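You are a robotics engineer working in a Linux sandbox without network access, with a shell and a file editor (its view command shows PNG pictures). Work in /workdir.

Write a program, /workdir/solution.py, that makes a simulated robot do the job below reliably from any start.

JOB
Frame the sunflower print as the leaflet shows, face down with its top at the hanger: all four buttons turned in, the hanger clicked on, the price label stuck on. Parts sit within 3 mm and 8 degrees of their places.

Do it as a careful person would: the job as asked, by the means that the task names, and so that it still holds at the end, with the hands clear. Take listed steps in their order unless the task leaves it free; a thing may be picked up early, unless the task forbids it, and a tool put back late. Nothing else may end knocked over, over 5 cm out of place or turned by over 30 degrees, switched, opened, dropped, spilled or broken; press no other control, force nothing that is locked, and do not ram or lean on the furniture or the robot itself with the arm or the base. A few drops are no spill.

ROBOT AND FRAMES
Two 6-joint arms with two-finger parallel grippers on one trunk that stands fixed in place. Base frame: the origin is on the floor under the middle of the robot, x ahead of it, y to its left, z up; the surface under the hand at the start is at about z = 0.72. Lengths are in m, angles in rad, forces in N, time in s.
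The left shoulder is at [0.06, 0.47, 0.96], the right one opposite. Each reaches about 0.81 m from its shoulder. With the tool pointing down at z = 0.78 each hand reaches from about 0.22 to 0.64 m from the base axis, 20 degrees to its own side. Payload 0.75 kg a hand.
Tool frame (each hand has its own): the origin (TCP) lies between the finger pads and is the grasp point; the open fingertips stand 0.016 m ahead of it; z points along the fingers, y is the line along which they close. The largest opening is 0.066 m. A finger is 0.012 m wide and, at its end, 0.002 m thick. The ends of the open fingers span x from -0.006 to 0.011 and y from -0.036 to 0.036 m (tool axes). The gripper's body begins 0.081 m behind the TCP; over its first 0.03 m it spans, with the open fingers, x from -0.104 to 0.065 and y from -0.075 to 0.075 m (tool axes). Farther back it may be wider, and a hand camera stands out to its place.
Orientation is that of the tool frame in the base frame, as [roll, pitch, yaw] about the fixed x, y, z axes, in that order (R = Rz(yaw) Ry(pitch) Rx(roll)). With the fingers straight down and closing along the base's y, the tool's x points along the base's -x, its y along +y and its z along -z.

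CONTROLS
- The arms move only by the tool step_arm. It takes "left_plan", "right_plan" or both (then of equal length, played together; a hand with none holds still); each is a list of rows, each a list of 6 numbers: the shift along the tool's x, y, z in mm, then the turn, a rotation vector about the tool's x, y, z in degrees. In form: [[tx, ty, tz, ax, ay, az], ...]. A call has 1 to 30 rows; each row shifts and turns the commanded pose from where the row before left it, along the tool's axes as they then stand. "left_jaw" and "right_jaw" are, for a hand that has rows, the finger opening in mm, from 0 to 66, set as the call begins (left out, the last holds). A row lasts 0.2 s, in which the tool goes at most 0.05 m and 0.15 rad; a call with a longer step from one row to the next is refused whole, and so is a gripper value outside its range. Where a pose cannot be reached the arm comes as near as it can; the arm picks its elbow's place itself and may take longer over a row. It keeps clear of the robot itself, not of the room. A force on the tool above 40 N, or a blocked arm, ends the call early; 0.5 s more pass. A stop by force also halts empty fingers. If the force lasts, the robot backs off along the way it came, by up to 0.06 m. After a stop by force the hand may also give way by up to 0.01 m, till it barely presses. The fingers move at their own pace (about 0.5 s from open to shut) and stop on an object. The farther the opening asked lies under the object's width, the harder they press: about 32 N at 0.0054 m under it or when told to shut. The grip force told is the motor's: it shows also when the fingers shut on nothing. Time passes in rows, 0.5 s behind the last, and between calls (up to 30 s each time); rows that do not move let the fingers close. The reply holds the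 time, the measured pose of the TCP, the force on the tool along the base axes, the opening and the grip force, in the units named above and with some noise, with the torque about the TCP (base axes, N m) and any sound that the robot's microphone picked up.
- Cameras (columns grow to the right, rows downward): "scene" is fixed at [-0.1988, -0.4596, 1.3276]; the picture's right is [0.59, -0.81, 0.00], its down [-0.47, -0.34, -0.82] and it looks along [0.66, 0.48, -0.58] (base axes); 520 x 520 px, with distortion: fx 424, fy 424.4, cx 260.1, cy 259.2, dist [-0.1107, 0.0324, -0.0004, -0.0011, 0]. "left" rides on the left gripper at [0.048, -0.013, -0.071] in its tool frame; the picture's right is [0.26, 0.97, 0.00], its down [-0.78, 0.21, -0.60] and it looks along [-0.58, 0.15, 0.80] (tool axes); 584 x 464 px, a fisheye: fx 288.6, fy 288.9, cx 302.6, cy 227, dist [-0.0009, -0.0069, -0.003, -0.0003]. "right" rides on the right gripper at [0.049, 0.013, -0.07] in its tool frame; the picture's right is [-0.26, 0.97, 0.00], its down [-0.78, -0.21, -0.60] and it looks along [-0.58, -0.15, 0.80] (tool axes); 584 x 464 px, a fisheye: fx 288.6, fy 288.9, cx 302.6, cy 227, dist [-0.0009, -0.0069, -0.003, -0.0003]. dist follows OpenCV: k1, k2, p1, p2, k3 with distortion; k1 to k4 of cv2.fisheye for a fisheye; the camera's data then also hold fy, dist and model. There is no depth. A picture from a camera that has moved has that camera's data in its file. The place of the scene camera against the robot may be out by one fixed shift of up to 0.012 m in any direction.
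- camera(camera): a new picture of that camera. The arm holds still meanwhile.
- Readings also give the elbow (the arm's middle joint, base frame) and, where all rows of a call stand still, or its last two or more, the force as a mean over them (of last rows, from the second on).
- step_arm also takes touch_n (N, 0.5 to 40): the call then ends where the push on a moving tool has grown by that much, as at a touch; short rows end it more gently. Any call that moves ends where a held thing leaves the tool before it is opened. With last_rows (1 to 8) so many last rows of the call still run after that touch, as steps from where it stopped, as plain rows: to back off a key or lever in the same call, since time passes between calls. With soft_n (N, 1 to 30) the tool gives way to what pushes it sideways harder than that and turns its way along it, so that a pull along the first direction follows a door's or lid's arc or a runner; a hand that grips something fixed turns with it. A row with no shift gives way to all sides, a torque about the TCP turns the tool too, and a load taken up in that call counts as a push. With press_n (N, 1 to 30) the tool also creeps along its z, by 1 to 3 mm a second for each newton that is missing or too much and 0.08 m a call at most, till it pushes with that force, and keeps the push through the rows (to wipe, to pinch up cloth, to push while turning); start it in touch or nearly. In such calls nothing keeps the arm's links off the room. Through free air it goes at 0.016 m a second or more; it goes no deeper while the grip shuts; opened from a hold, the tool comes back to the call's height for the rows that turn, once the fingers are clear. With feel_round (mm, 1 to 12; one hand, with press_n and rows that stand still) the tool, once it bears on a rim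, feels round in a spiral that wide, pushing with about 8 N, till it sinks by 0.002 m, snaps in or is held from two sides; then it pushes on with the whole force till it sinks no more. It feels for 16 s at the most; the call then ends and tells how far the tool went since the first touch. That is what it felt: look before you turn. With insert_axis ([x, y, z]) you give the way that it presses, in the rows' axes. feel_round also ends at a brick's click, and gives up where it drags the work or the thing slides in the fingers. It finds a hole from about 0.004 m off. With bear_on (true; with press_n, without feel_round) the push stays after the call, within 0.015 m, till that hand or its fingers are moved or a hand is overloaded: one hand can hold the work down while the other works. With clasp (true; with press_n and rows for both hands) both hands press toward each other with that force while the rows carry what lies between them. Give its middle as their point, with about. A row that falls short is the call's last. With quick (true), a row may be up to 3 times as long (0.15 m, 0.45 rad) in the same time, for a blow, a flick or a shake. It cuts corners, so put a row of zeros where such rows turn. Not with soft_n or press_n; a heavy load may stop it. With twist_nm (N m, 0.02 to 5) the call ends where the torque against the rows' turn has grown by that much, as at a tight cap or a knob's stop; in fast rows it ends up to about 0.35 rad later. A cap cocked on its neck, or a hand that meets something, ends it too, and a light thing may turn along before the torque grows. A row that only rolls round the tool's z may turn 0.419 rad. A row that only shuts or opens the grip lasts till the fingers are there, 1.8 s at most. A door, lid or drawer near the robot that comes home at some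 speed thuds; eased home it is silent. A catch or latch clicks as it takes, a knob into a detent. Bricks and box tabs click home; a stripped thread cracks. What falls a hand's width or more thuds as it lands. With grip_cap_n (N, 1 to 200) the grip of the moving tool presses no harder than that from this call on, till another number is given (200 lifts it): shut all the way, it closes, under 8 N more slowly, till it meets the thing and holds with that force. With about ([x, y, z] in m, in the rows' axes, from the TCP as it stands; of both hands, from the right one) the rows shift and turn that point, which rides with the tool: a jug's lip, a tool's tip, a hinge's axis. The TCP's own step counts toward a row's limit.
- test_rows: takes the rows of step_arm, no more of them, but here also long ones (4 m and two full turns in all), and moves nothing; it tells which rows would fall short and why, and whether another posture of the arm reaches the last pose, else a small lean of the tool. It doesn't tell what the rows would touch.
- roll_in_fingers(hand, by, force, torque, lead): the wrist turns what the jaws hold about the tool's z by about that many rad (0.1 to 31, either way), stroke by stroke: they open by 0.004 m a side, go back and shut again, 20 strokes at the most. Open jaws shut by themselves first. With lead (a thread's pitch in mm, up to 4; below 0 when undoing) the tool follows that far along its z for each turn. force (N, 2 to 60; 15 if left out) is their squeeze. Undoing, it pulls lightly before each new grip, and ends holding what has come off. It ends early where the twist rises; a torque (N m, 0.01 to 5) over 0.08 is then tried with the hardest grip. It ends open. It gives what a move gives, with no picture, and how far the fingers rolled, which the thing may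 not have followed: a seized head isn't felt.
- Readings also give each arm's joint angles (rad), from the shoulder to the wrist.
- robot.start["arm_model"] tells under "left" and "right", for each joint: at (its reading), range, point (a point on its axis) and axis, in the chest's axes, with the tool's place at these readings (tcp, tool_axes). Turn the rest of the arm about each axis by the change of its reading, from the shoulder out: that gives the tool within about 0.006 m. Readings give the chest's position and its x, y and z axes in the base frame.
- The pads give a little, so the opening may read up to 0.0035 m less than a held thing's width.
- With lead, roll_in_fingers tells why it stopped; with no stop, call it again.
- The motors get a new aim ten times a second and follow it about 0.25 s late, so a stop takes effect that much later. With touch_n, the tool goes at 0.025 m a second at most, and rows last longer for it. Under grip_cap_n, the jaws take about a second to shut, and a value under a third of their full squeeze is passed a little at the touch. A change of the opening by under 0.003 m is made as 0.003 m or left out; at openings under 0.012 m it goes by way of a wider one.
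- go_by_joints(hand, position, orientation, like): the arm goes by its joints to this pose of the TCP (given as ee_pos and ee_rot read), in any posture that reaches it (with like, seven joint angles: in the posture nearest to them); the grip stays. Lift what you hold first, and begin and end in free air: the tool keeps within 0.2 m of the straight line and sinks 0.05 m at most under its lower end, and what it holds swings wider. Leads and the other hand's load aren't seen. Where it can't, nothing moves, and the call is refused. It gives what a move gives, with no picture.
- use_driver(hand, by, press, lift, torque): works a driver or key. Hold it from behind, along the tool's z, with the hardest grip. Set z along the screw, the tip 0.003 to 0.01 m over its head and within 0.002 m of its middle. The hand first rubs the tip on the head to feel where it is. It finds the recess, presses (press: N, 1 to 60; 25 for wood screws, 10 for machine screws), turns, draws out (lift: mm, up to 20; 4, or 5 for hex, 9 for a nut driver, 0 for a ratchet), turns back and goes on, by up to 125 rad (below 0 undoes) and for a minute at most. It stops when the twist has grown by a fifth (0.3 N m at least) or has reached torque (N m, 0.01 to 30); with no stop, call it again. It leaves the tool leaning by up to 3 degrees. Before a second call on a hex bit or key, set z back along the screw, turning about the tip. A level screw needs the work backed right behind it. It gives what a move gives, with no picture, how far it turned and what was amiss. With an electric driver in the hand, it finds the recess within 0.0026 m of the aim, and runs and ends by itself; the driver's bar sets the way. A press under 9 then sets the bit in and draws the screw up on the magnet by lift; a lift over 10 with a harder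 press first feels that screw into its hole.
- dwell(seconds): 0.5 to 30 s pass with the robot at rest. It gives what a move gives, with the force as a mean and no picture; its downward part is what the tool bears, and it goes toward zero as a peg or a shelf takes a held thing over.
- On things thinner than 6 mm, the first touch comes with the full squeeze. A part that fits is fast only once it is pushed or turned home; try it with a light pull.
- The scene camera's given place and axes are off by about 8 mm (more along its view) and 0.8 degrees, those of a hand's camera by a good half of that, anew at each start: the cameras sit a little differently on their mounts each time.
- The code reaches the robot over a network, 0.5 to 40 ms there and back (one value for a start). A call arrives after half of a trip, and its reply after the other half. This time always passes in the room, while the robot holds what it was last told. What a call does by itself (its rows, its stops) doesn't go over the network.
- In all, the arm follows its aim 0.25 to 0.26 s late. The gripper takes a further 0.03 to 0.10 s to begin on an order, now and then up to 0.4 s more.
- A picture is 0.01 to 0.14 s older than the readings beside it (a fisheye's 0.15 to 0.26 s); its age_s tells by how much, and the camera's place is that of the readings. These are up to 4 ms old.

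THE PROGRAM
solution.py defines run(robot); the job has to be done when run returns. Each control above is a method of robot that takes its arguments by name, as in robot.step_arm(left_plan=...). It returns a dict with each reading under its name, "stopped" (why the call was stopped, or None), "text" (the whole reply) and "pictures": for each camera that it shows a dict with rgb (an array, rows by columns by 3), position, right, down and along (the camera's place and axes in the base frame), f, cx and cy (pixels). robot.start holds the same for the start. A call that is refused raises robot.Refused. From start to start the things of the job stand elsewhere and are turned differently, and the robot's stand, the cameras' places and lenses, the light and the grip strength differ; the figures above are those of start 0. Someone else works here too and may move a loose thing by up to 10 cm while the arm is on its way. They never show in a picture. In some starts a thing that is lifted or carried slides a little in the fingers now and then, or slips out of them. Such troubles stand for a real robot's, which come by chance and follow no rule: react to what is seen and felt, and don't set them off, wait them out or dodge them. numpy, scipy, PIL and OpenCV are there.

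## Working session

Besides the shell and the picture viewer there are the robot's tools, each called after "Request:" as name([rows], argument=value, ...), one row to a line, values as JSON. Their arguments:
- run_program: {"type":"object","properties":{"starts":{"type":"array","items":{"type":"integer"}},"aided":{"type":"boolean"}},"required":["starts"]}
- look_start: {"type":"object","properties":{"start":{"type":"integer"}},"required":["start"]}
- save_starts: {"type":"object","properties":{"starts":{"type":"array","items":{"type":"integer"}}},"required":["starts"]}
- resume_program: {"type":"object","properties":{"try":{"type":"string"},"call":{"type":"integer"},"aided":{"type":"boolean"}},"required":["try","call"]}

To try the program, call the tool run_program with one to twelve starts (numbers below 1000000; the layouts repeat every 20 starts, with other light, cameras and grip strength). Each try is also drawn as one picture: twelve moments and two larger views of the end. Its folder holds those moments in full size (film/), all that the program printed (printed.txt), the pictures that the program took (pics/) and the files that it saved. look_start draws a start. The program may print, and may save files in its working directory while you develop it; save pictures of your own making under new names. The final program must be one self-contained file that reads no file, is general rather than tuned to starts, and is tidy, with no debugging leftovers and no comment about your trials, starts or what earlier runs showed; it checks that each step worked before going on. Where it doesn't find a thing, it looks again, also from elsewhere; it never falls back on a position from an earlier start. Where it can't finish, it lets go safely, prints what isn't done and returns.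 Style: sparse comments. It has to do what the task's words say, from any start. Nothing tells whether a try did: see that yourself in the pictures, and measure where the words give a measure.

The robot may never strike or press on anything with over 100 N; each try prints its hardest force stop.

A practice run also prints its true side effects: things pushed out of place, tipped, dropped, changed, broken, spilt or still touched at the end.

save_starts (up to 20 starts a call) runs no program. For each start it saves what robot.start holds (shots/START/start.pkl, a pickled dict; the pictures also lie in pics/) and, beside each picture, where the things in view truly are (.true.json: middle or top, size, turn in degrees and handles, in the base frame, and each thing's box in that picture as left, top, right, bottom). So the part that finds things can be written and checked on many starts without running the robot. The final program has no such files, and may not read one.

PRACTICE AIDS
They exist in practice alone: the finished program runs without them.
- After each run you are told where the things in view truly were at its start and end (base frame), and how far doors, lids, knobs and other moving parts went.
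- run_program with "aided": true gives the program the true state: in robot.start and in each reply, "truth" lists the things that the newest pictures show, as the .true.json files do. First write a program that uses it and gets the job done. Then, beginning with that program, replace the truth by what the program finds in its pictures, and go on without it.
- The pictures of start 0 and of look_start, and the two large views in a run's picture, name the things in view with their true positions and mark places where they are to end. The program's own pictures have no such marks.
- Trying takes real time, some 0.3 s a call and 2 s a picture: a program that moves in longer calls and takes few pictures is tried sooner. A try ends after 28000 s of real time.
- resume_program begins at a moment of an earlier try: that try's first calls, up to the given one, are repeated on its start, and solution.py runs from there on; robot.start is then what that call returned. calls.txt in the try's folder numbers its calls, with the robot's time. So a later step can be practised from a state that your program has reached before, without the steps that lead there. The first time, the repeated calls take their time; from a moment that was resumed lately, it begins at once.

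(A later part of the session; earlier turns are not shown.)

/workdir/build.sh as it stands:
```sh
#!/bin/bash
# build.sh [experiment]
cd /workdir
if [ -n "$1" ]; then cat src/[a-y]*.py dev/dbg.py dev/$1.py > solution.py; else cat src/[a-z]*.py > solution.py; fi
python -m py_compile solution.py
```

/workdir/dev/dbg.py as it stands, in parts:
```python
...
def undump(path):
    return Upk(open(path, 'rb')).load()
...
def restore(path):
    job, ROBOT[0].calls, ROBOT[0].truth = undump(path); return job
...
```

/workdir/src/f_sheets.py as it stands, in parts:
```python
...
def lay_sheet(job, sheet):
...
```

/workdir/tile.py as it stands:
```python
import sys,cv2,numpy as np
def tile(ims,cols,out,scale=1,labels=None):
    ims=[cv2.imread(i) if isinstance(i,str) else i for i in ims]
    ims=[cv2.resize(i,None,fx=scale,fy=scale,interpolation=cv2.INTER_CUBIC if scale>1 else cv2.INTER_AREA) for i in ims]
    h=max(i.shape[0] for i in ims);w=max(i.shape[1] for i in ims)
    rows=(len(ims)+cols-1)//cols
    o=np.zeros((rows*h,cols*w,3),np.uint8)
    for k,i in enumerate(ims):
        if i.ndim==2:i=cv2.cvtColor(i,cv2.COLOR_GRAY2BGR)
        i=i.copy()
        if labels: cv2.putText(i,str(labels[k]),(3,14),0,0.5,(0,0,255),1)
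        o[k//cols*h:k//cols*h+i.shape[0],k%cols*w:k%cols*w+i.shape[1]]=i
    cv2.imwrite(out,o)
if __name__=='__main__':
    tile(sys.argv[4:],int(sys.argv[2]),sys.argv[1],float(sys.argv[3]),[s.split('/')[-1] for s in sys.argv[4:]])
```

```bash
cd /workdir && cat src/g_buttons.py src/h_hanger.py src/i_label.py
```

```text
# ---------------------------------------------------------------- the buttons

BUTTONS = {'top': (41.8, -85.8, 0), 'right': (60.6, -12, 90), 'left': (-60.6, 12, -90), 'bottom': (-10, 85.8, 180)}
TURNED, ENOUGH = 97 * DEG, 85 * DEG


def button_pose(frame, name, angle):
    x, y, parked = BUTTONS[name]
    return frame.pose @ shift(x * MM, y * MM, frame.TOP * MM) @ turn(Z * (parked * DEG + angle))


def button_angle(frame, name, view):
    """How far the button is turned in, or None if it is not in view."""
    angles = np.arange(-21, 112, 1.5) * DEG
    tab = MM * np.array([(x, y, 1.5) for x in (8, 11, 14, 17) for y in (-2.5, 0, 2.5)]
                        + [(x, 0, z) for x in (9, 12, 15) for z in (5, 9)])
    uv = view.project(np.array([apply(button_pose(frame, name, angle), tab) for angle in angles]))
    score = (sample(brass(view.colours()), uv) * view.sees(uv)).mean(1)
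    weight = np.maximum(score - 0.7 * score.max(), 0) + 1e-9
    note('button', name, score.max(), angles @ weight / weight.sum() / DEG, 'true', ROBOT[0].truth.get(name + ' turn button', {}).get('now'))
    return angles @ weight / weight.sum() if score.max() > 0.4 else None


def turn_button(job, name):
    """Pinch the button's fin and turn it about its pivot."""
    frame, options = job.frame, []

    def hand(hold, angle, height=0.0):
        return shift(z=height) @ button_pose(frame, name, angle) @ hold

    def look_from(angle):
        arm.travel(arm.joints(hand(hold, angle, 0.04)), OPEN)
        view = arm.look()
        found = button_angle(frame, name, view) if spot_frame(job, view) else None
        if found is None:
            raise Trouble('the %s button is not where it was' % name)
        return found

    for arm, half, lean in itertools.product(job.arms, (1, -1), (0, 15, -15, 25, -25, 35, -35)):
        hold = shift((12 - lean / 15) * MM, 0, 3.5 * MM) @ turn(Y * lean * DEG) @ facing(-Z, Y * half)
        hold = hold @ shift(*-TIP) @ shift(z=-5 * MM * abs(np.sin(lean * DEG)))
        poses = [hand(hold, 0, 0.04)] + [hand(hold, a) for a in np.linspace(0, TURNED, 5)] + [hand(hold, TURNED, 0.04)]
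        options.append((arm.ease(poses, [frame], 0.024, margin=0) * (1 - abs(lean) / 55), arm, hold))
    arm, hold = best(options, 'the %s button' % name)
    job.park(arm.other)
    angle = look_from(0)
    for _ in range(3):
        if angle > ENOUGH:
            break
        for height in (0.012, 0):
            arm.line(hand(hold, angle, height), 0.005, 0.024)
            arm.settle(hand(hold, angle, height), within=MM, tries=5)
        arm.grip(0)
        arm.through([hand(hold, a) for a in np.linspace(angle, TURNED, 20)], free=False)
        arm.grip(0.024)
        arm.line(shift(z=0.04) @ arm.pose)
        angle = look_from(np.pi / 2)
    job.park(arm)
    if angle <= ENOUGH:
        raise Trouble('the %s button did not turn in' % name)


# ---------------------------------------------------------------- the hanger

SEAT = shift(0, -91.6 * MM, 16.2 * MM) @ turn(Z * np.pi)
LYING = [5 * MM, 3 * MM, 5 * MM, 0.02, 0.3, 0.02]
ALL_ROUND = np.arange(0, 360, 10) * DEG


def pinch(lean, half, y, z):
    """The hand's pose on the hanger, closing along its plate and leaning from its z toward its y."""
    return facing(-heading(np.pi / 2, (90 - lean) * DEG), X * half, MM * np.array([0, y, z])) @ shift(*-TIP)


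SLANTED = pinch(48, -1, 1, 8.6)


def spot_hanger(hanger, view, centre, radius):
    score, T = search(hanger, [view], centre, radius, ALL_ROUND, 1.5 * MM)
    fits = []
    for half in (0, np.pi):
        hanger.pose = T @ about(-5 * MM * Y, Z * half) @ hanger.ON_SIDE
        fits.append((fit(hanger, [view], LYING, (10, 6, 4, 3, 2, 1.5)), hanger.pose))
    share, T = max(fits, key=lambda option: option[0])
    hanger.pose = flat(*T[:2, 3], yaw_of(T), T[2, 3] - 5 * MM) @ hanger.ON_SIDE
    note('hanger', score, [round(float(f[0]), 2) for f in fits], apply(hanger.pose, 2.5 * MM * Z), yaw_of(hanger.pose) / DEG)
    keep(view, [hanger]); tr('picture hanger')
    hanger.known = score > 0.4 and share > 0.55
    return hanger.known


def glints(job, view):
    """Places on the table with a patch of brass colour, the largest first."""
    step = 2 * MM
    plane = np.stack(np.broadcast_arrays(np.arange(0.2, 0.65, step)[:, None], np.arange(-0.3, 0.5, step), TABLE + 5 * MM), -1)
    tint = sample(brass(view.colours()) * view.free, view.project(plane))
    tint *= length(plane - view.pose[:3, 3]) < 0.42
    tint *= outside(block(-76, 76, -101, 101, -50, 50), apply(inv(job.frame.pose), plane)) > 4 * MM
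    mass = cv2.GaussianBlur(tint.astype(np.float32), (0, 0), 4)
    peaks = (mass == cv2.dilate(mass, np.ones((21, 21)))) & (mass > 0.06)
    note('glints', (plane[peaks][:, :2] / MM).round().tolist(), mass[peaks].round(2)); keep(view, [])
    return plane[peaks][np.argsort(-mass[peaks])][:3]


def find_hanger(job, arm):
    hanger = job.hanger
    hanger.known = False
    for spot in ((0.34, 0.22), (0.34, 0.35), (0.45, 0.2), (0.3, 0.05)):
        arm.travel(arm.vantage(np.r_[spot, TABLE] + corners(160, 220, 0), np.pi, 65 * DEG, 0.24), OPEN)
        for place in glints(job, arm.look()):
            arm.travel(arm.vantage(place + corners(50, 50, 0), np.pi, 65 * DEG, 0.15), OPEN)
            if spot_hanger(hanger, arm.look(), place, 0.03):
                return
    raise Trouble('the hanger was not found')


def take_hanger(job, arm, hold, jaw):
    hanger = job.hanger
    arm.travel(arm.joints(shift(z=0.03) @ hanger.pose @ hold), OPEN, 0.012)
    if not spot_hanger(hanger, arm.look(), hanger.centre, 0.012):
        raise Trouble('the hanger is no longer where it was')
    goal = hanger.pose @ hold
    for height in (0.012, 0):
        arm.line(shift(z=height) @ goal, 0.005, jaw)
        note('settle', arm.settle(shift(z=height) @ goal, within=0.7 * MM) / MM)
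    keep(arm.look(), [hanger])
    arm.grip(0)
    note('gap', arm.gap / MM)
    if min(abs(arm.gap - 0.021), abs(arm.gap - 0.039)) > 3 * MM:
        raise Trouble('the fingers missed the hanger')
    arm.load, hanger.known = (hanger, inv(arm.pose) @ hanger.pose), False
    arm.line(shift(z=0.04) @ goal, 0.008, free=False)


def slanted_ease(job, arm, T):
    return arm.ease([shift(z=h) @ T @ SLANTED for h in (0.03, 0)], [job.hanger], 0.036, margin=0)


def turn_hanger(job, arm):
    """Lay the hanger where it can be taken at a slant."""
    hanger, options = job.hanger, []
    for x, y, yaw in itertools.product((0.39, 0.41), (0.15, 0.17), (-90, -75)):
        goal = flat(x, y + job.frame.centre[1], yaw * DEG) @ hanger.ON_SIDE
        for half in (1, -1):
            hold = pinch(90, half, -2.5, 0.75)
            ease = [arm.ease([shift(z=h) @ T @ hold for h in (0.03, 0)], [hanger], 0.056, margin=0) for T in (hanger.pose, goal)]
            options.append((min(*ease, slanted_ease(job, arm, goal)), goal, hold))
    goal, hold = best(options, 'the hanger')
    take_hanger(job, arm, hold, 0.056)
    down = goal @ inv(arm.load[1])
    arm.travel(arm.joints(shift(z=0.04) @ down))
    arm.line(shift(z=MM) @ down, 0.006, free=False)
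    arm.load = None
    hanger.stand(goal)
    arm.grip(0.056)
    arm.line(shift(z=0.03) @ down)
    arm.grip(OPEN)
    if not spot_hanger(hanger, arm.look(), hanger.centre, 0.02):
        raise Trouble('the hanger did not come to lie as it should')


def watch_hanger(job, arm):
    """Measure the frame and the held hanger with both cameras."""
    frame, (hanger, grip) = job.frame, arm.load
    own, other = arm.look(), arm.other.look()
    hanger.pose = arm.pose @ grip
    shares = fit_together([frame, hanger], [SNUG, [0.7 * MM, 1.5 * MM, 1.5 * MM, 0.03, 0.02, 0.02]], own, other)
    arm.load = (hanger, inv(arm.pose) @ hanger.pose)
    note('watch', np.array(shares).round(2), (change(grip, arm.load[1]) / MM).round(1), 'to seat', (change(frame.pose @ SEAT, hanger.pose) / MM).round(1),
         'frame', (frame.centre / MM).round(1), yaw_of(frame.pose) / DEG)
    keep(own, [frame, hanger]); keep(other, [frame, hanger]); trl('picture hanger')
    return min(shares)


def insert_hanger(job, arm):
    """Set the pegs into the holes of the frame's plate and let go."""
    frame, hanger, other = job.frame, job.hanger, arm.other

    def hand(height):
        return frame.pose @ SEAT @ shift(z=height * MM) @ inv(arm.load[1])

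    arm.travel(arm.joints(hand(30)), margin=0.012)
    check_frame(job, arm)
    other.travel(other.vantage(apply(frame.pose @ SEAT, corners(50, 20, 5)), yaw_of(frame.pose) + 20 * DEG, 35 * DEG, 0.16), OPEN)
    watch_hanger(job, arm)
    for height in (12, 8):
        arm.line(hand(height), 0.004)
        note('settle', arm.settle(hand(height), apply(arm.load[1], -6 * MM * Z)) / MM)
        watch_hanger(job, arm)
    for height in (5, 2):
        note('settle', arm.settle(hand(height), apply(arm.load[1], -6 * MM * Z), tries=5) / MM)
    watch_hanger(job, arm)
    arm.load = None
    arm.grip(0.05)
    arm.line(shift(z=0.035) @ arm.pose, 0.006)
    arm.grip(OPEN)
    hanger.pose = frame.pose @ SEAT @ shift(z=1.5 * MM)
    own, side = arm.look(), other.look()
    shares = fit_together([frame, hanger], [SNUG, np.repeat([3 * MM, 0.1], 3)], own, side)
    note('placed', np.round(shares, 2), (change(frame.pose @ SEAT, hanger.pose) / MM).round(1)); trl('picture hanger')
    keep(own, [frame, hanger]); keep(side, [frame, hanger])


def fit_hanger(job):
    frame, hanger, arm = job.frame, job.hanger, job.left
    if frame.centre[0] < 0.47:
        push_frame(job, flat(0.48, frame.centre[1], -90 * DEG))
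    find_hanger(job, arm)
    if slanted_ease(job, arm, hanger.pose) < 0.05:
        turn_hanger(job, arm)
    take_hanger(job, arm, SLANTED, 0.036)
    checkpoint(job, 'hanger_taken')
    insert_hanger(job, arm)
    arm = dab(job, [apply(SEAT, 11 * MM * Z)], 0.012, range(10, 41, 5))
    trl('picture hanger')
    if not arm.sounds:
        raise Trouble('the hanger did not click')
    job.park(arm)


# ---------------------------------------------------------------- the label

SCOOP, LAYING, DROOP = 60 * MM, 45 * DEG, 6 * DEG


def spot_label(job, view, centre, radius):
    label, feeder = job.label, job.feeder
    score, T = search(feeder, [view], centre, radius, FACING, 3 * MM, 0.5)
    label.pose, label.bend = T @ label.ON_FEEDER, 0.0
    share = fit(label, [view], [0.01, 0.01, 0.003, 0.01, 0.01, 0.1], (10, 6, 4, 3, 2))
    note('label', score, share, label.centre, yaw_of(label.pose) / DEG); keep(view, [label]); tr('price label')
    if score < 0.5 or share < 0.7:
        return False
    label.pose = flat(*label.centre[:2], yaw_of(label.pose), label.centre[2])
    feeder.stand(flat(*(label.pose @ inv(label.ON_FEEDER))[:2, 3], yaw_of(label.pose)))
    return True


def find_label(job, arm):
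    for side, distance in ((-130, 0.16), (-170, 0.24), (-100, 0.3)):
        edge = apply(job.feeder.pose @ Label.ON_FEEDER, corners(60, 85, 0))
        arm.travel(arm.vantage(edge, side * DEG, 65 * DEG, distance), OPEN)
        if spot_label(job, arm.look(), job.feeder.centre, 0.12):
            return
    raise Trouble('the label was not found')


def scooping(label, slope, skew, bend, back=0.0, gap=SCOOP):
    """The hand with its lower finger against the end of the tab, which is bent up so far."""
    end = apply(label.tab(bend), -label.HEAD) - back * Y
    bite = (7 + 3 * bend / slope) * MM
    return (label.pose @ shift(*end) @ turn(Z * skew * (1 - bend / slope)) @ turn(-X * slope) @ shift(0, bite, gap / 2)
            @ facing(Y, -Z) @ shift(*-TIP))


def take_label(job, arm):
    """Scoop the overhanging tab upright with the lower finger, pinch it and peel the label off."""
    label, options = job.label, []
    for slope, skew in itertools.product(np.arange(68, 83, 2) * DEG, (0,)):
        poses = [shift(z=0.03) @ scooping(label, slope, skew, 0, 6 * MM), scooping(label, slope, skew, 0, 6 * MM),
                 scooping(label, slope, skew, slope), scooping(label, slope, skew, slope, gap=0)]
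        options.append((arm.ease(poses, [job.feeder], SCOOP, margin=-0.02) - slope / 4, slope, skew))
    ease, slope, skew = max(options)
    note('scoop', ease, slope / DEG, skew / DEG)
    arm.travel(arm.joints(shift(z=0.03) @ scooping(label, slope, skew, 0, 6 * MM)), SCOOP, 0.008)
    if not spot_label(job, arm.look(), job.feeder.centre, 0.015):
        raise Trouble('the label is no longer where it was')
    start = scooping(label, slope, skew, 0, 6 * MM)
    arm.line(start, 0.005)
    note('start', arm.settle(start, TIP + Y * SCOOP / 2, MM) / MM, change(start, arm.pose) / MM)
    arm.through([scooping(label, slope, skew, 0, back * MM) for back in (4, 2, 0, -1)]
                + [scooping(label, slope, skew, bend, -MM) for bend in np.linspace(0, slope, 14)], free=False)
    keep(arm.look(), [label]); tr('price label')
    for gap in np.linspace(SCOOP, 0, 6)[1:]:
        arm.line(scooping(label, slope, skew, slope, gap=gap), jaw=gap, free=False)
    hold = scooping(label, slope, skew, slope, gap=0)
    arm.load = (label, inv(hold) @ label.pose @ label.tab(slope))
    tr('price label')
    arm.line(label.pose @ shift(0, 0.025, 0.075) @ inv(label.pose) @ hold, 0.005, free=False)
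    keep(arm.look(), [label]); tr('price label')


def watch_label(job, arm):
    """Measure the frame and the held label with both cameras."""
    frame, (label, grip) = job.frame, arm.load
    own, other = arm.look(), arm.other.look()
    label.bend = -DROOP
    label.pose = arm.pose @ grip @ inv(label.tab(label.bend))
    shares = fit_together([frame, label], [SNUG, [4 * MM, 4 * MM, 1 * MM, 0.04, 0.015, 0.1]], own, other)
    arm.load = (label, inv(arm.pose) @ label.pose @ label.tab(label.bend))
    note('watch', np.array(shares).round(2), (change(grip, arm.load[1]) / MM).round(1), 'centre', apply(inv(frame.pose), label.centre) / MM,
         'frame', (frame.centre / MM).round(1), yaw_of(frame.pose) / DEG)
    keep(own, [frame, label]); keep(other, [frame, label]); trl()
    return min(shares)


def lay_label(job, arm):
    """Set the label's far edge down in its place, roll the rest down behind it and draw the finger out."""
    frame, label, other = job.frame, job.label, arm.other

    def hand(height, raised=LAYING + DROOP):
        return (frame.pose @ shift(z=frame.floor + height * MM) @ about(label.HEAD, -X * raised)
                @ label.tab(LAYING - raised) @ inv(arm.load[1]))

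    arm.travel(arm.joints(hand(25)))
    other.travel(other.vantage(apply(frame.pose, corners(104, 70, 16, 45)), yaw_of(frame.pose) + 130 * DEG, 85 * DEG, 0.16), OPEN)
    watch_label(job, arm)
    for height in (10, 5):
        arm.line(hand(height), 0.004)
        note('settle', arm.settle(hand(height), apply(arm.load[1], label.HEAD), 0.7 * MM) / MM)
        watch_label(job, arm)
    for height in (2, 0, -2):
        note('settle', arm.settle(hand(height), apply(arm.load[1], label.HEAD)) / MM)
    way = [hand(*step) for step in np.linspace((-2, LAYING + DROOP), (2, 0), 14)[1:]]
    arm.through(way, free=False)
    arm.load = None
    arm.grip(0.012)
    out = frame.pose @ shift(y=-0.02) @ inv(frame.pose) @ way[-1]
    arm.line(out, 0.003)
    arm.line(shift(z=0.05) @ out)
    label_miss(job, other.look())


def label_miss(job, view):
    """How far the label lies from its place, as a shift and a turn."""
    frame, label = job.frame, job.label
    spot_frame(job, view)
    label.pose, label.bend = frame.pose @ shift(z=frame.floor + 0.3 * MM), 0.0
    share = fit(label, [view], [5 * MM, 5 * MM, 0.3 * MM, 0.01, 0.01, 0.1], (16, 10, 6, 4, 3, 2))
    miss = change(frame.pose, label.pose)
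    note('label miss', share, miss[:2] / MM, miss[5] / DEG); keep(view, [frame, label]); trl()
    if share < 0.6:
        raise Trouble('the label does not lie on the backing')
    return length(miss[:2]), abs(miss[5])


def stick_label(job):
    arm = job.right
    job.park(arm.other)
    find_label(job, arm)
    take_label(job, arm)
    checkpoint(job, 'label_taken')
    lay_label(job, arm)
    arm = dab(job, [np.array([0, y * MM, job.frame.floor]) for y in (27, 0, -27)], 0.026, [10])
    overlook(job, arm)
    off, turned = label_miss(job, arm.look())
    job.park(arm)
    if off > 3 * MM or turned > 8 * DEG:
        raise Trouble('the label is stuck on %.0f mm and %.0f degrees off its place' % (off / MM, turned / DEG))
```

```bash
cd /workdir && cat dev/dbg.py dev/full.py n.sh notes.sh kept.py; ls runs | tail -8; ls runs/043_start17 | head -30
```

```text
# ---- development only
import pickle, time
np.set_printoptions(precision=4, suppress=True, linewidth=170)
LOGF = []
def note(*a):
    t = ' '.join('%.3f' % x if isinstance(x, (float, np.floating)) else str(x) for x in a)
    LOGF.append(t)
    if ROBOT: ROBOT[0].flush(t)
    else: print(t)
ROBOT = []
class Spy:
    def __init__(s, robot):
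        s.r = robot; s.start = robot.start; s.Refused = robot.Refused; s.calls = 0; s.truth = {}; s.last = robot.start; s.t = robot.start.get('time', 0); s.f = open('notes.txt', 'w'); ROBOT[:] = [s]; s.take(robot.start)
    def flush(s, t): s.f.write('[%d %.0fs] %s\n' % (s.calls, s.t, t)); s.f.flush()
    def take(s, r):
        s.t = r.get('time', s.t)
        for th in r.get('truth') or []:
            n = th['name']
            if n == 'sheet holder':
                near = [k for k, t in s.truth.items() if k.startswith(n) and length(np.subtract(t['centre'], th['centre'])[:2]) < 0.05]
                n = near[0] if near else n + str(len(s.truth))
            old = s.truth.get(n)
            if old and length(np.subtract(old['centre'], th['centre'])) > 0.012 and 'button' not in n: s.flush('  moved %s %s %s -> %s %s tilt %s' % (n, old['centre'], old.get('yaw'), th['centre'], th.get('yaw'), th.get('tilt'))) if hasattr(s, 'f') else 0
            s.truth[n] = th
    def __getattr__(s, n):
        f = getattr(s.r, n)
        def g(*a, **k):
            r = f(*a, **k); s.calls += 1; s.take(r)
            if n != 'camera': s.prev, s.last = s.last, r
            if r.get('stopped'): s.flush('STOPPED ' + str(r['stopped'])[:150])
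            if 'out of reach' in r.get('text', '') and n != 'test_rows': s.flush('SHORT ' + r['text'][r['text'].index('out of reach'):][:150])
            for l in r.get('text', '').splitlines():
                if l.startswith('heard'): s.flush('SOUND ' + l[:100])
            return r
        return g
def tr(*names):
    for n in names:
        t = ROBOT[0].truth.get(n)
        note('  truth', n, t and {k: t[k] for k in ('centre', 'yaw', 'tilt', 'foot_top_z', 'now') if k in t})
class Pk(pickle.Pickler):
    def persistent_id(s, o):
        if isinstance(o, Spy): return 'robot'
        if isinstance(o, (type, type(note))) and globals().get(o.__name__) is o and o.__module__ == Spy.__module__: return 'c:' + o.__name__
    def reducer_override(s, o):
        if globals().get(type(o).__name__) is type(o) and type(o).__module__ == Spy.__module__:
            d = dict(o.__dict__)
            if isinstance(o, View): d['rgb'] = np.clip(d['rgb'].round(), 0, 255).astype(np.uint8) if d['arm'] is None else d['rgb'].astype(np.float16)
            import copyreg
            return copyreg._reconstructor, (type(o), object, None), d
        return NotImplemented
class Upk(pickle.Unpickler):
    def persistent_load(s, p): return (ROBOT[0] if ROBOT else None) if p == 'robot' else globals()[p[2:]]
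def dump(o, name):
    with open(name + '.pkl', 'wb') as f: Pk(f).dump(o)
    if ROBOT: note('dumped', name)
def undump(path):
    return Upk(open(path, 'rb')).load()
def fix(views):
    for v in views: v.rgb = v.rgb.astype(np.float32)
    return views
LAGS = []
_play = Arm.play
def play(self, aims, jaw=None, **o):
    q0 = self.q; r = _play(self, aims, jaw, **o)
    LAGS.append((self.side, q0, np.array(aims), self.q, self.force)); return r
Arm.play = play
import copy
KEPT = []
def keep(view, things):
    v = copy.copy(view); v.arm = None
    KEPT.append((v, [copy.copy(t) for t in things], len(LOGF)))
    for t in KEPT[-1][1]:
        if hasattr(t, 'filled'): t.filled = list(t.filled)
def checkpoint(job, name):
    dump((job, ROBOT[0].calls, ROBOT[0].truth), name)
def restore(path):
    job, ROBOT[0].calls, ROBOT[0].truth = undump(path); return job
def experiment(body):
    def run(robot):
        robot = Spy(robot)
        try: body(robot)
        finally: dump(KEPT, 'kept'); dump(LAGS, 'lags')
    return run
def trh(sheet):
    hs = [t for n, t in ROBOT[0].truth.items() if n.startswith('sheet holder')]
    if not hs: return
    t = min(hs, key=lambda t: length(np.array(t['centre'])[:2] - sheet.holder.pose[:2, 3]))
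    note('  holder', t['centre'], t['yaw'], t['tilt'])
def trl(name='price label'):
    if name not in ROBOT[0].truth: return
    h, f = ROBOT[0].truth[name], ROBOT[0].truth['picture frame']
    note('  true in frame', name, (apply(inv(flat(*f['centre'][:2], f['yaw'] * DEG)), h['centre']) / MM).round(1), h['yaw'] - f['yaw'], h['tilt'], h['foot_top_z'], f['centre'], f['yaw'])
def extra(r): return [l for l in r['text'].split('\n') if l[:4] not in ('left', 'righ', 'ches', 'time', 'stop')]
import traceback
@experiment
def run(robot):
    job = Job(robot)
    job.take_stock([*job.sheets, job.feeder, job.leaflet], job.survey())
    square_frame(job)
    checkpoint(job, 'squared')
    for sheet in job.sheets:
        lay_sheet(job, sheet)
    for a in job.arms: job.park(a)
    checkpoint(job, 'filled')
    for name in BUTTONS:
        turn_button(job, name)
    checkpoint(job, 'buttoned')
    fit_hanger(job)
    checkpoint(job, 'hung')
    stick_label(job)
    note('ALL DONE')
#!/bin/bash
# n.sh run pattern
for R in /workdir/runs/$1*; do echo "== $R"; grep -E "$2" $R/notes.txt | sed "s/'centre': //; s/'foot_top_z': //; s/np.float64//g; s/  */ /g" | cut -c1-${3:-190} | tail -${4:-400}; done
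#!/bin/bash
R=$(ls -d /workdir/runs/* | tail -${1:-1} | head -1); echo $R; cat $R/notes.txt | grep -v -e 'sight ' -e calibrated -e 'dumped [kl]' | sed "s/'centre': //; s/'foot_top_z': //; s/np.float64//g; s/  */ /g"; tail -4 $R/printed.txt
from lib import *
import sys
# kept.py run cols scale [indices] [-n no overlay]
a=[x for x in sys.argv[1:] if x[0]!='-' or x[1].isdigit()]
run=last(None if a[0]=='l' else a[0]) if len(a[0])<3 or a[0][0]!='0' else glob.glob('/workdir/runs/%s*'%a[0])[0]
K=undump(run+'/kept.pkl'); print(run,len(K))
idx=[int(x) for x in a[3:]] or range(len(K)); k=float(a[2]); ims=[]
for i in idx:
    v,things,n=K[i]; fix([v])
    things=[t for t in things if hasattr(t,'edges')] if '-n' not in sys.argv else []
    ims.append(over(v,things,k,crop='-c' in sys.argv and bool(things)))
show(ims,int(a[1]),labels=list(idx))
038_start15
039_start15
040_start15
041_start15
042_start15
043_start1
043_start17
043_start6
calls.txt
filled.pkl
film
film.png
kept.pkl
lags.pkl
notes.txt
pics
printed.txt
solution.py
squared.pkl
```

View /workdir/start0/pics/000_scene.png

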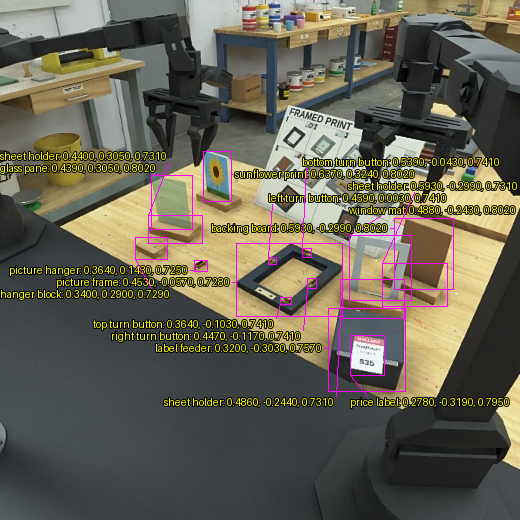

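```bash
cd /workdir && for s in 17 6 1; do echo "=== $s"; awk '/find backing/{f=1} f' runs/043_start$s/notes.txt | sed "s/'centre': //; s/'foot_top_z': //; s/np.float64//g; s/  */ /g" | cut -c1-200 | grep -v -e holder -e 'dumped' | head -40; done
```

```text
=== 17
[186 405s] find backing board [(0.97), (0.97)] [ 0.6655 -0.2484 0.8021] -117.000
[186 405s] truth backing board {[0.661, -0.25, 0.802], 'yaw': -117.0, 'tilt': 90, [0.726, 0.878]}
[186 405s] plan right (-15, -1, 6, 9, 24)
[190 415s] above 0.430
[192 419s] at 1.413
[193 421s] gap 1.900 [-0.8975 -0.5003 -0.6896 0.1687 -0.4776 5.3661]
[194 422s] moved backing board [0.653, -0.245, 0.804] -117.0 -> [0.639, -0.238, 0.803] -117.0 tilt 87
[195 422s] truth backing board {[0.639, -0.238, 0.803], 'yaw': -117.0, 'tilt': 87, [0.727, 0.879]}
[196 425s] moved backing board [0.639, -0.238, 0.803] -117.0 -> [0.634, -0.235, 0.835] -117.0 tilt 87
[197 425s] truth backing board {[0.634, -0.235, 0.835], 'yaw': -117.0, 'tilt': 87, [0.759, 0.911]}
[198 432s] moved backing board [0.634, -0.235, 0.835] -117.0 -> [0.627, -0.232, 0.926] 39.0 tilt 118
[199 438s] moved backing board [0.627, -0.232, 0.926] 39.0 -> [0.577, -0.141, 0.924] 139.0 tilt 107
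[200 444s] moved backing board [0.577, -0.141, 0.924] 139.0 -> [0.433, -0.003, 0.803] -92.0 tilt 30
[203 446s] watch [0.92 0.87] [ -1.8 -0. 0.5 -2.9 -15.4 11.9] corners [[-52.1, 76.3, 44.6], [49.9, 74.1, 44.0]] frame [427.1 -1.1 720.2] -91.349
[204 448s] moved backing board [0.433, -0.002, 0.803] -92.0 -> [0.428, -0.005, 0.78] -91.0 tilt 30
[207 452s] settle 0.620
[209 452s] watch [0.88 0.89] [ 0.5 0.1 1.3 -5.3 15.2 -3.7] corners [[-46.5, 68.1, 16.8], [55.0, 69.3, 26.6]] frame [427.3 -1.3 719.9] -91.362
[218 460s] settle 0.542
[220 460s] watch [0.89 0.87] [ 0.1 0.1 -0. 0.8 -0.4 -2.3] corners [[-48.3, 70.3, 13.1], [53.4, 70.9, 21.3]] frame [426.9 -2.2 719. ] -91.374
[223 464s] watch [0.93 0.68] [ 0.4 -0.3 -0.8 21.8 0.1 1.3] corners [[-52.1, 76.1, 12.7], [49.9, 76.2, 13.3]] frame [431.4 1.6 719.7] -91.264
[226 473s] moved backing board [0.431, -0.002, 0.756] -94.0 -> [0.431, 0.013, 0.743] -98.0 tilt 9
[233 496s] inspect [0.88 0.47] xy [ 0.1 -0.5] z [ 9.6 -1. -1.5 9.1] frame [432.8 2.6 720.9]
[233 496s] truth backing board {[0.431, 0.013, 0.743], 'yaw': -98.0, 'tilt': 9, [0.732, 0.754]}
[233 496s] truth picture frame {[0.429, 0.001, 0.728], 'yaw': -92.0, 'tilt': 0, [0.72, 0.736]}
[243 509s] coax [1. 0.0014 0. ] 3.878
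[244 512s] stroked [-36.5641 1.7008 31.3138] [-32.5637 0.0097 20.9874]
[252 539s] inspect [0.88 0.46] xy [-0. -0.6] z [ 7. -0.7 -1.2 6.5] frame [432.9 2.7 720.3]
[252 539s] truth backing board {[0.431, 0.012, 0.743], 'yaw': -99.0, 'tilt': 8, [0.732, 0.754]}
[252 539s] truth picture frame {[0.429, 0.001, 0.728], 'yaw': -92.0, 'tilt': 0, [0.72, 0.736]}
[262 552s] coax [0.9999 0.0151 0. ] 6.912
[263 555s] stroked [-40.4617 1.5525 31.9154] [-32.7762 0.2004 17.0611]
[271 582s] inspect [0.88 0.46] xy [-0.1 -0.4] z [ 5.5 -0.7 -1.3 4.9] frame [433. 2.8 720.4]
[271 582s] truth backing board {[0.432, 0.013, 0.743], 'yaw': -100.0, 'tilt': 8, [0.732, 0.754]}
[271 582s] truth picture frame {[0.429, 0.001, 0.728], 'yaw': -92.0, 'tilt': 0, [0.72, 0.736]}
[281 596s] coax [ 0.9991 -0.0434 0. ] 8.615
[282 598s] stroked [-41.124 2.0291 32.0775] [-32.8889 -0.6223 14.5333]
[290 625s] inspect [0.86 0.47] xy [-0.1 -0.4] z [ 4.3 -0.6 -1.4 3.6] frame [433.6 2.7 720.1]
[290 625s] truth backing board {[0.432, 0.013, 0.743], 'yaw': -101.0, 'tilt': 9, [0.732, 0.754]}
[290 625s] truth picture frame {[0.429, 0.001, 0.728], 'yaw': -92.0, 'tilt': 0, [0.72, 0.736]}
[300 639s] coax [ 0.9976 -0.0696 0. ] 10.244
=== 6
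[195 423s] find backing board [(0.92), (0.33)] [ 0.5335 -0.2954 0.802 ] -89.978
[195 423s] truth backing board {[0.527, -0.297, 0.802], 'yaw': -91.0, 'tilt': 90, [0.726, 0.878]}
[195 423s] plan right (0, -1, 0, 0, 0)
[201 435s] above 1.480
[202 437s] at 1.210
[203 438s] gap 2.200 [-0.5078 -0.7232 -0.2905 6.0995 0.6026 0.1346]
[204 440s] moved backing board [0.527, -0.297, 0.802] -90.0 -> [0.529, -0.296, 0.837] -90.0 tilt 90
[205 440s] truth backing board {[0.529, -0.296, 0.837], 'yaw': -90.0, 'tilt': 90, [0.761, 0.913]}
[206 447s] moved backing board [0.529, -0.296, 0.837] -90.0 -> [0.54, -0.27, 0.945] 28.0 tilt 124
[207 454s] moved backing board [0.54, -0.27, 0.945] 28.0 -> [0.477, -0.053, 0.837] -126.0 tilt 50
[208 458s] moved backing board [0.477, -0.053, 0.837] -126.0 -> [0.432, -0.001, 0.803] -92.0 tilt 30
[211 459s] watch [0.97 0.81] [ -0.5 0.4 -0.9 2.6 -24.9 4.8] corners [[-53.5, 76.8, 45.8], [48.5, 75.0, 43.7]] frame [426.1 -1.8 719.8] -91.607
[212 461s] moved backing board [0.432, 0.0, 0.803] -92.0 -> [0.426, -0.004, 0.782] -91.0 tilt 30
[214 463s] settle 0.963
[216 463s] watch [0.96 0.86] [ 0.9 0.6 2.6 -14.9 25. -0.9] corners [[-45.4, 67.5, 16.9], [56.2, 68.1, 26.1]] frame [425.3 -2.4 718.5] -91.492
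[225 472s] settle 2.084
[227 472s] watch [0.94 0.85] [-0.6 -0.1 -0.1 3. 4.6 -1.7] corners [[-48.3, 70.3, 13.1], [53.3, 70.9, 21.4]] frame [425.7 -1.8 719.1] -91.436
[230 476s] watch [0.89 0.68] [-0.3 -0.7 -0. 6.8 2.8 1.8] corners [[-52.2, 76.1, 12.6], [49.8, 75.8, 12.9]] frame [430.5 1. 718.5] -91.129
[232 482s] moved backing board [0.434, 0.002, 0.763] -92.0 -> [0.43, 0.002, 0.748] -92.0 tilt 11
[233 486s] moved backing board [0.43, 0.002, 0.748] -92.0 -> [0.428, 0.009, 0.738] -98.0 tilt 2
[240 509s] inspect [0.9 0.44] xy [-0.1 -0.2] z [ 7.5 -0.1 -2.5 5.1] frame [430.8 1.8 720.1]
[240 509s] truth backing board {[0.428, 0.009, 0.738], 'yaw': -98.0, 'tilt': 2, [0.734, 0.742]}
[240 509s] truth picture frame {[0.428, 0.002, 0.728], 'yaw': -92.0, 'tilt': 0, [0.72, 0.736]}
[243 516s] coax [ 0.9649 -0.2627 0. ] 0.561
[244 519s] stroked [-34.9153 -1.6171 22.7725] [-33.2767 -3.7299 18.0969]
[252 546s] inspect [0.94 0.81] xy [-4.7 -0.7] z [5. 4.7 4.4 4.8] frame [431.1 1.5 720. ]
[252 546s] truth backing board {[0.428, 0.007, 0.738], 'yaw': -98.0, 'tilt': 0, [0.736, 0.739]}
[252 546s] truth picture frame {[0.428, 0.002, 0.728], 'yaw': -92.0, 'tilt': 0, [0.72, 0.736]}
[254 552s] coax [0.9973 0.074 0. ] 0.490
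[255 556s] stroked [-36.8179 1.7024 22.3228] [-33.1957 1.0302 15.4642]
[263 584s] inspect [0.93 0.97] xy [2.3 0.2] z [5. 4.6 4.3 4.7] frame [430.9 2.1 720.1]
[263 584s] truth backing board {[0.428, 0.0, 0.738], 'yaw': -96.0, 'tilt': 0, [0.736, 0.739]}
[263 584s] truth picture frame {[0.428, 0.002, 0.728], 'yaw': -92.0, 'tilt': 0, [0.72, 0.736]}
[273 597s] coax [-0.9571 -0.2898 0. ] 3.297
[274 600s] stroked [20.3222 1.4219 22.4172] [23.4469 -4.0652 14.0603]
[281 626s] inspect [0.95 0.8 ] xy [-5.1 1.7] z [5. 4.8 4.6 4.7] frame [431. 1.9 720. ]
[281 626s] truth backing board {[0.43, 0.007, 0.738], 'yaw': -97.0, 'tilt': 0, [0.736, 0.739]}
[281 626s] truth picture frame {[0.428, 0.002, 0.728], 'yaw': -92.0, 'tilt': 0, [0.72, 0.736]}
[291 640s] coax [ 0.9395 -0.3427 0. ] 3.903
[292 643s] stroked [-37.9454 -2.5698 21.9873] [-34.0108 -4.8023 14.41 ]
=== 1
[187 428s] find backing board [(0.98), (0.98)] [ 0.5253 -0.3186 0.8033] -93.553
[187 428s] truth backing board {[0.527, -0.32, 0.802], 'yaw': -94.0, 'tilt': 90, [0.726, 0.878]}
[187 428s] plan right (0, -1, 0, 0, 0)
[190 438s] above 0.949
[191 440s] at 1.464
[192 441s] gap 1.900 [ 0.6545 0.7495 -0.8474 -3.0341 1.4052 1.6091]
[193 444s] moved backing board [0.529, -0.32, 0.802] -94.0 -> [0.529, -0.321, 0.835] -94.0 tilt 90
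[194 444s] truth backing board {[0.529, -0.321, 0.835], 'yaw': -94.0, 'tilt': 90, [0.759, 0.911]}
[195 451s] moved backing board [0.529, -0.321, 0.835] -94.0 -> [0.549, -0.293, 0.946] 26.0 tilt 124
[196 457s] moved backing board [0.549, -0.293, 0.946] 26.0 -> [0.498, -0.062, 0.842] -124.0 tilt 50
[197 461s] moved backing board [0.498, -0.062, 0.842] -124.0 -> [0.452, -0.005, 0.806] -90.0 tilt 30
[200 463s] watch [0.99 0.74] [ -2.9 -5.3 0.6 5.7 -8.8 -25.2] corners [[-56.0, 81.5, 49.3], [45.9, 84.5, 46.1]] frame [430.2 -3.7 718.3] -91.373
[201 465s] moved backing board [0.452, -0.004, 0.807] -90.0 -> [0.439, -0.007, 0.783] -91.0 tilt 30
[201 465s] settle 0.776
[203 465s] watch [0.99 0.86] [-0.6 -0.4 0.5 0.8 2.7 3.1] corners [[-47.6, 70.0, 19.5], [54.1, 70.2, 27.5]] frame [430.1 -3.7 717.8] -91.359
[205 468s] settle 0.791
[207 468s] watch [0.97 0.83] [-0.6 0.2 0.1 0.8 1.2 -2.6] corners [[-46.8, 70.1, 12.2], [54.9, 70.5, 20.3]] frame [430. -3.5 717.8] -91.316
[208 471s] moved backing board [0.439, -0.007, 0.775] -91.0 -> [0.45, -0.002, 0.771] -91.0 tilt 30
[210 471s] watch [0.8 0.79] [ -0.2 2.1 -1.8 30.2 -4.3 -12.8] corners [[-53.4, 75.5, 17.1], [48.6, 76.4, 15.4]] frame [435. 0.2 718.6] -91.235
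[212 476s] moved backing board [0.446, -0.002, 0.764] -91.0 -> [0.441, -0.003, 0.746] -91.0 tilt 10
[220 504s] inspect [0.94 0.95] xy [-1.7 -1.2] z [ 3.1 -0.1 4.7 7.9] frame [437.1 -0.3 720.5]
[220 504s] truth backing board {[0.438, 0.0, 0.737], 'yaw': -93.0, 'tilt': 2, [0.732, 0.742]}
[220 504s] truth picture frame {[0.439, -0.002, 0.728], 'yaw': -91.0, 'tilt': 0, [0.72, 0.736]}
[231 526s] coax [0.6466 0.7629 0. ] 0.694
[232 529s] stroked [ 7.7538 -58.0251 17.3056] [ 9.1678 -58.7155 16.3011]
[240 558s] inspect [0.92 1. ] xy [-0.6 -0.1] z [ 4.3 -0.4 -0.1 4.6] frame [437.1 0.7 720.8]
[240 558s] truth backing board {[0.439, -0.001, 0.735], 'yaw': -92.0, 'tilt': 2, [0.732, 0.739]}
[240 558s] truth picture frame {[0.439, -0.002, 0.728], 'yaw': -91.0, 'tilt': 0, [0.72, 0.736]}
[243 565s] coax [0.9981 0.0616 0. ] 0.378
[244 568s] stroked [-32.9812 1.4081 17.5351] [-32.9876 0.8692 14.8843]
[252 596s] inspect [0.96 1. ] xy [ 0.8 -0. ] z [ 0.6 -0.5 -0.9 0.2] frame [436.5 0.1 721.4]
[252 596s] truth backing board {[0.439, -0.003, 0.733], 'yaw': -92.0, 'tilt': 0, [0.732, 0.735]}
[252 596s] truth picture frame {[0.439, -0.002, 0.728], 'yaw': -91.0, 'tilt': 0, [0.72, 0.736]}
[253 602s] best the top button 0.587
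[255 607s] frame 0.928 [0.98, 0.99] [438.046 -0.3539 720.2172] -90.946
[255 607s] button top 1.000 -1.562 true 0.000
[266 624s] frame 0.959 [0.6, 0.6] [434.6023 6.7595 720.0852] -85.236
[266 624s] button top 0.999 88.017 true 90.000
[268 634s] best the right button 0.395
[270 640s] frame 0.974 [0.41, 0.41] [432.983 4.767 720.4902] -85.419
```

```bash
cd /workdir && cat lib.py | head -80; python - <<'E'
from lib import *
for s in (17,6,1):
    K=undump('/workdir/runs/043_start%d/kept.pkl'%s)
    print(s,[(i,[t.name[:5] for t in k[1]]) for i,k in enumerate(K) if any('back' in t.name for t in k[1])])
E
```

```text
import glob
for _f in sorted(glob.glob('/workdir/src/[a-y]*.py'))+['/workdir/dev/dbg.py']: exec(compile(open(_f).read(),_f,'exec'))
from tile import tile
def show(ims,cols=1,out='/workdir/v/a.png',scale=1,labels=None): tile([np.ascontiguousarray(np.clip(i,0,255).astype(np.uint8)[...,::-1]) if i.ndim==3 else np.clip(i,0,255).astype(np.uint8) for i in ims],cols,out,scale,labels)
def big(v,k=1): return cv2.resize(np.clip(v.rgb,0,255).astype(np.uint8),None,fx=k,fy=k,interpolation=cv2.INTER_CUBIC)
def draw(im,uv,col=(255,0,0),k=1):
    for u,v in uv:
        if np.isfinite(u) and abs(u)<3000 and abs(v)<3000: cv2.circle(im,(int(round(((u+.5)*k-.5)*8)),int(round(((v+.5)*k-.5)*8))),5,col,-1,cv2.LINE_AA,3)
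    return im
def over(v,things,k=2,crop=True,pad=25):
    im=big(v,k); U=[]
    for t,col in zip(things,[(255,0,0),(0,0,255),(0,255,0),(255,0,255),(0,255,255)]*3):
        eye=apply(inv(t.pose),v.pose[:3,3]); P=t.edges(eye)[0]
        if not len(P): continue
        P=P[~shadowed(P,eye,t.solids)]; uv=v.project(apply(t.pose,P)); U.append(uv); draw(im,uv[v.sees(uv)],col,k)
    if crop:
        U=np.concatenate(U); a=np.maximum((U.min(0)-pad)*k,0).astype(int); b=((U.max(0)+pad)*k).astype(int); im=im[a[1]:b[1],a[0]:b[0]]
    return im
def last(k=None,n=1):
    r=sorted(glob.glob('/workdir/runs/*_start%s'%('*' if k is None else k))); return r[-n]
17 [(40, ['backi']), (41, ['backi']), (42, ['backi']), (43, ['frame', 'backi']), (44, ['frame', 'backi']), (45, ['frame', 'backi']), (46, ['frame', 'backi']), (47, ['frame', 'backi']), (48, ['frame', 'backi']), (49, ['frame', 'backi']), (50, ['frame', 'backi']), (51, ['frame', 'backi']), (52, ['frame', 'backi']), (53, ['frame', 'backi']), (54, ['frame', 'backi']), (55, ['frame', 'backi']), (56, ['frame', 'backi']), (57, ['frame', 'backi']), (58, ['frame', 'backi'])]
6 [(41, ['backi']), (42, ['backi']), (43, ['frame', 'backi']), (44, ['frame', 'backi']), (45, ['frame', 'backi']), (46, ['frame', 'backi']), (47, ['frame', 'backi']), (48, ['frame', 'backi']), (49, ['frame', 'backi']), (50, ['frame', 'backi']), (51, ['frame', 'backi']), (52, ['frame', 'backi']), (53, ['frame', 'backi']), (54, ['frame', 'backi']), (55, ['frame', 'backi']), (56, ['frame', 'backi']), (57, ['frame', 'backi']), (58, ['frame', 'backi'])]
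1 [(40, ['backi']), (41, ['backi']), (42, ['frame', 'backi']), (43, ['frame', 'backi']), (44, ['frame', 'backi']), (45, ['frame', 'backi']), (46, ['frame', 'backi']), (47, ['frame', 'backi']), (48, ['frame', 'backi']), (49, ['frame', 'backi']), (50, ['frame', 'backi']), (51, ['frame', 'backi']), (52, ['frame', 'backi']), (53, ['frame', 'backi']), (54, ['frame', 'backi']), (55, ['frame', 'backi'])]
```

```bash
cd /workdir && rm -f v/a.png && python kept.py 043_start17 2 1 49 50 51 52
```

```text
/workdir/runs/043_start17 62
```

View /workdir/v/a.png

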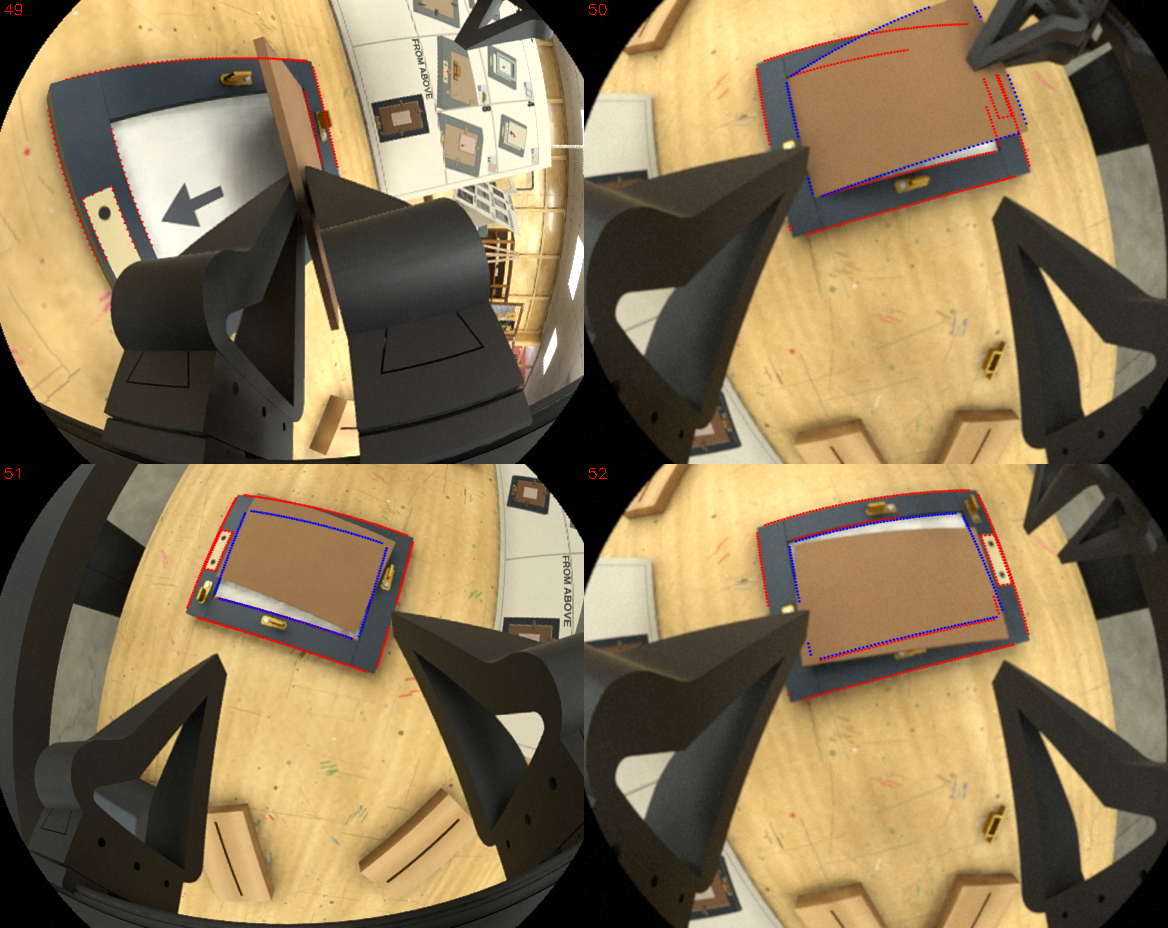

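```bash
cd /workdir && prev=""; for r in runs/0*; do cur=$(awk '/^def (release|let_down)\(/{f=1;print;next} /^(def|class) /{f=0} f' $r/solution.py | grep -v -e '^$' -e '"""'); if [ "$cur" != "$prev" ] && [ -n "$cur" ]; then echo "=== $r"; diff <(echo "$prev") <(echo "$cur") | grep '^>' | cut -c1-170; fi; prev="$cur"; done | head -120
```

```text
=== runs/015_start7
> def let_down(job, arm, gap=0.036, pitch=60 * DEG):
>     frame, (sheet, grip) = job.frame, arm.load
>     far = np.array([0, 76.3 * MM, seat_height(frame)])
>     tip = TIP + Y * gap / 2 * np.sign(grip[1, 2])
>     def hand(slope, steep):
>         edge = far + 0.152 * heading(-np.pi / 2, slope)
>         return shift(*edge) @ turn(X * (np.pi - steep)) @ shift(0, -76 * MM, -gap / 2) @ inv(grip)
>     slopes = np.arange(5, 25, 0.1) * DEG
>     heights = [apply(hand(slope, pitch), tip)[2] for slope in slopes]
>     lowest = np.interp((frame.TOP + 5) * MM, heights, slopes)
>     way = [frame.pose @ hand(*step) for step in np.linspace((SLOPE - gap / 0.3, SLOPE), (lowest, pitch), 14)]
>     arm.load = None
>     arm.through(way[:1] + way, gap, free=False)
>     note('settle', arm.settle(way[-1], tip, 1.5 * MM, 4) / MM)
>     tr(sheet.name, 'picture frame'); keep(arm.look(), [frame]); keep(arm.other.look(), [frame])
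>     back = -0.084 - apply(hand(lowest, pitch), tip)[1]
>     arm.line(shift(*frame.pose[:3, 1] * back) @ way[-1], 0.002)
>     tr(sheet.name, 'picture frame'); keep(arm.look(), [frame]); keep(arm.other.look(), [frame])
>     arm.line(arm.pose @ shift(z=-0.05))
=== runs/016_start7
> def release(frame, grip):
>     tip = TIP + Y * CHUTE / 2 * np.sign(grip[1, 2])
>     def hand(slope, pitch):
>         return shift(*edge) @ turn(X * (np.pi - pitch)) @ shift(0, -76 * MM, -CHUTE / 2) @ inv(grip)
>     slopes = np.array([5, 25]) * DEG
>     lowest = np.interp((frame.TOP + 5) * MM, [apply(hand(slope, STEEP), tip)[2] for slope in slopes], slopes)
>     way = [hand(*step) for step in np.linspace((SLOPE - CHUTE / 0.3, SLOPE), (lowest, STEEP), 14)]
>     way.append(shift(y=-0.084 - apply(way[-1], tip)[1]) @ way[-1])
>     return [frame.pose @ T for T in way]
> def let_down(job, arm):
>     frame, (sheet, grip) = job.frame, arm.load
>     *way, out = release(frame, grip)
>     arm.through(way[:1] + way, CHUTE, free=False)
>     note('settle', arm.settle(way[-1], TIP, 1.5 * MM, 4) / MM)
>     arm.line(out, 0.002)
>     tr(sheet.name, 'picture frame'); keep(arm.look(), [frame])
>     arm.line(out @ shift(z=-0.05))
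=== runs/019_start7
>     x, y, _ = apply(way[-1], tip)
>     way.append(shift(-0.042 - x, -0.082 - y) @ way[-1])
>     arm.line(out, 0.003)
=== runs/020_start7
> def release(frame, grip, cant=30 * DEG):
>     def hand(slope, pitch, roll):
>         return shift(*edge) @ turn(X * (np.pi - pitch)) @ shift(0, -76 * MM, -CHUTE / 2) @ inv(grip) @ about(tip, Z * roll)
>     lowest = np.interp((frame.TOP + 5) * MM, [apply(hand(slope, STEEP, cant), tip)[2] for slope in slopes], slopes)
>     way = [hand(*step) for step in np.linspace((SLOPE - CHUTE / 0.3, SLOPE, 0), (lowest, STEEP, cant), 14)]
=== runs/021_start14
>     arm.line(out @ shift(z=-0.06))
=== runs/024_start12
>     least = np.interp((frame.TOP + 5) * MM, [apply(hand(slope, STEEP, cant), tip)[2] for slope in slopes], slopes)
>     way = [hand(*step) for step in np.linspace((SLOPE - CHUTE / 0.3, SLOPE, 0), (least, STEEP, cant), 14)]
>     arm.grip(CHUTE)
>     arm.through(way, free=False)
=== runs/032_start15
>     far = np.array([0, 76.3 * MM, frame.floor])awk: fatal: cannot open file `runs/002_start3/solution.py' for reading: No such file or directory
```

```bash
cd /workdir && grep dumped runs/043_start6/notes.txt; sed -i "s/^    let_down(job, arm)$/    checkpoint(job, 'entered%d' % len(frame.filled))\n    let_down(job, arm)/" src/f_sheets.py && cat > dev/r1.py <<'E'
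@experiment
def run(robot):
    job = restore('/workdir/runs/043_start6/squared.pkl')
    class Stop(Exception): pass
    global let_down
    old = let_down
    def let_down(job, arm):
        if len(job.frame.filled) == 3: raise Stop
        old(job, arm)
    try:
        for sheet in job.sheets:
            lay_sheet(job, sheet)
    except Stop: pass
E
./build.sh r1; grep -n "pics\|picture" runs/043_start6/calls.txt | head -3; sed -n 1,5p runs/043_start6/calls.txt | cut -c1-200; python - <<'E'
from lib import *
j,c,t=undump('/workdir/runs/043_start6/squared.pkl'); print(c)
E
```

```text
[61 151s] dumped squared
[297 665s] dumped filled
[299 671s] dumped kept
[299 671s] dumped lags
1 0.8 s go_by_joints
2 1.5 s go_by_joints
3 4.7 s step_arm
4 8.8 s step_arm
5 8.8 s camera
61
```

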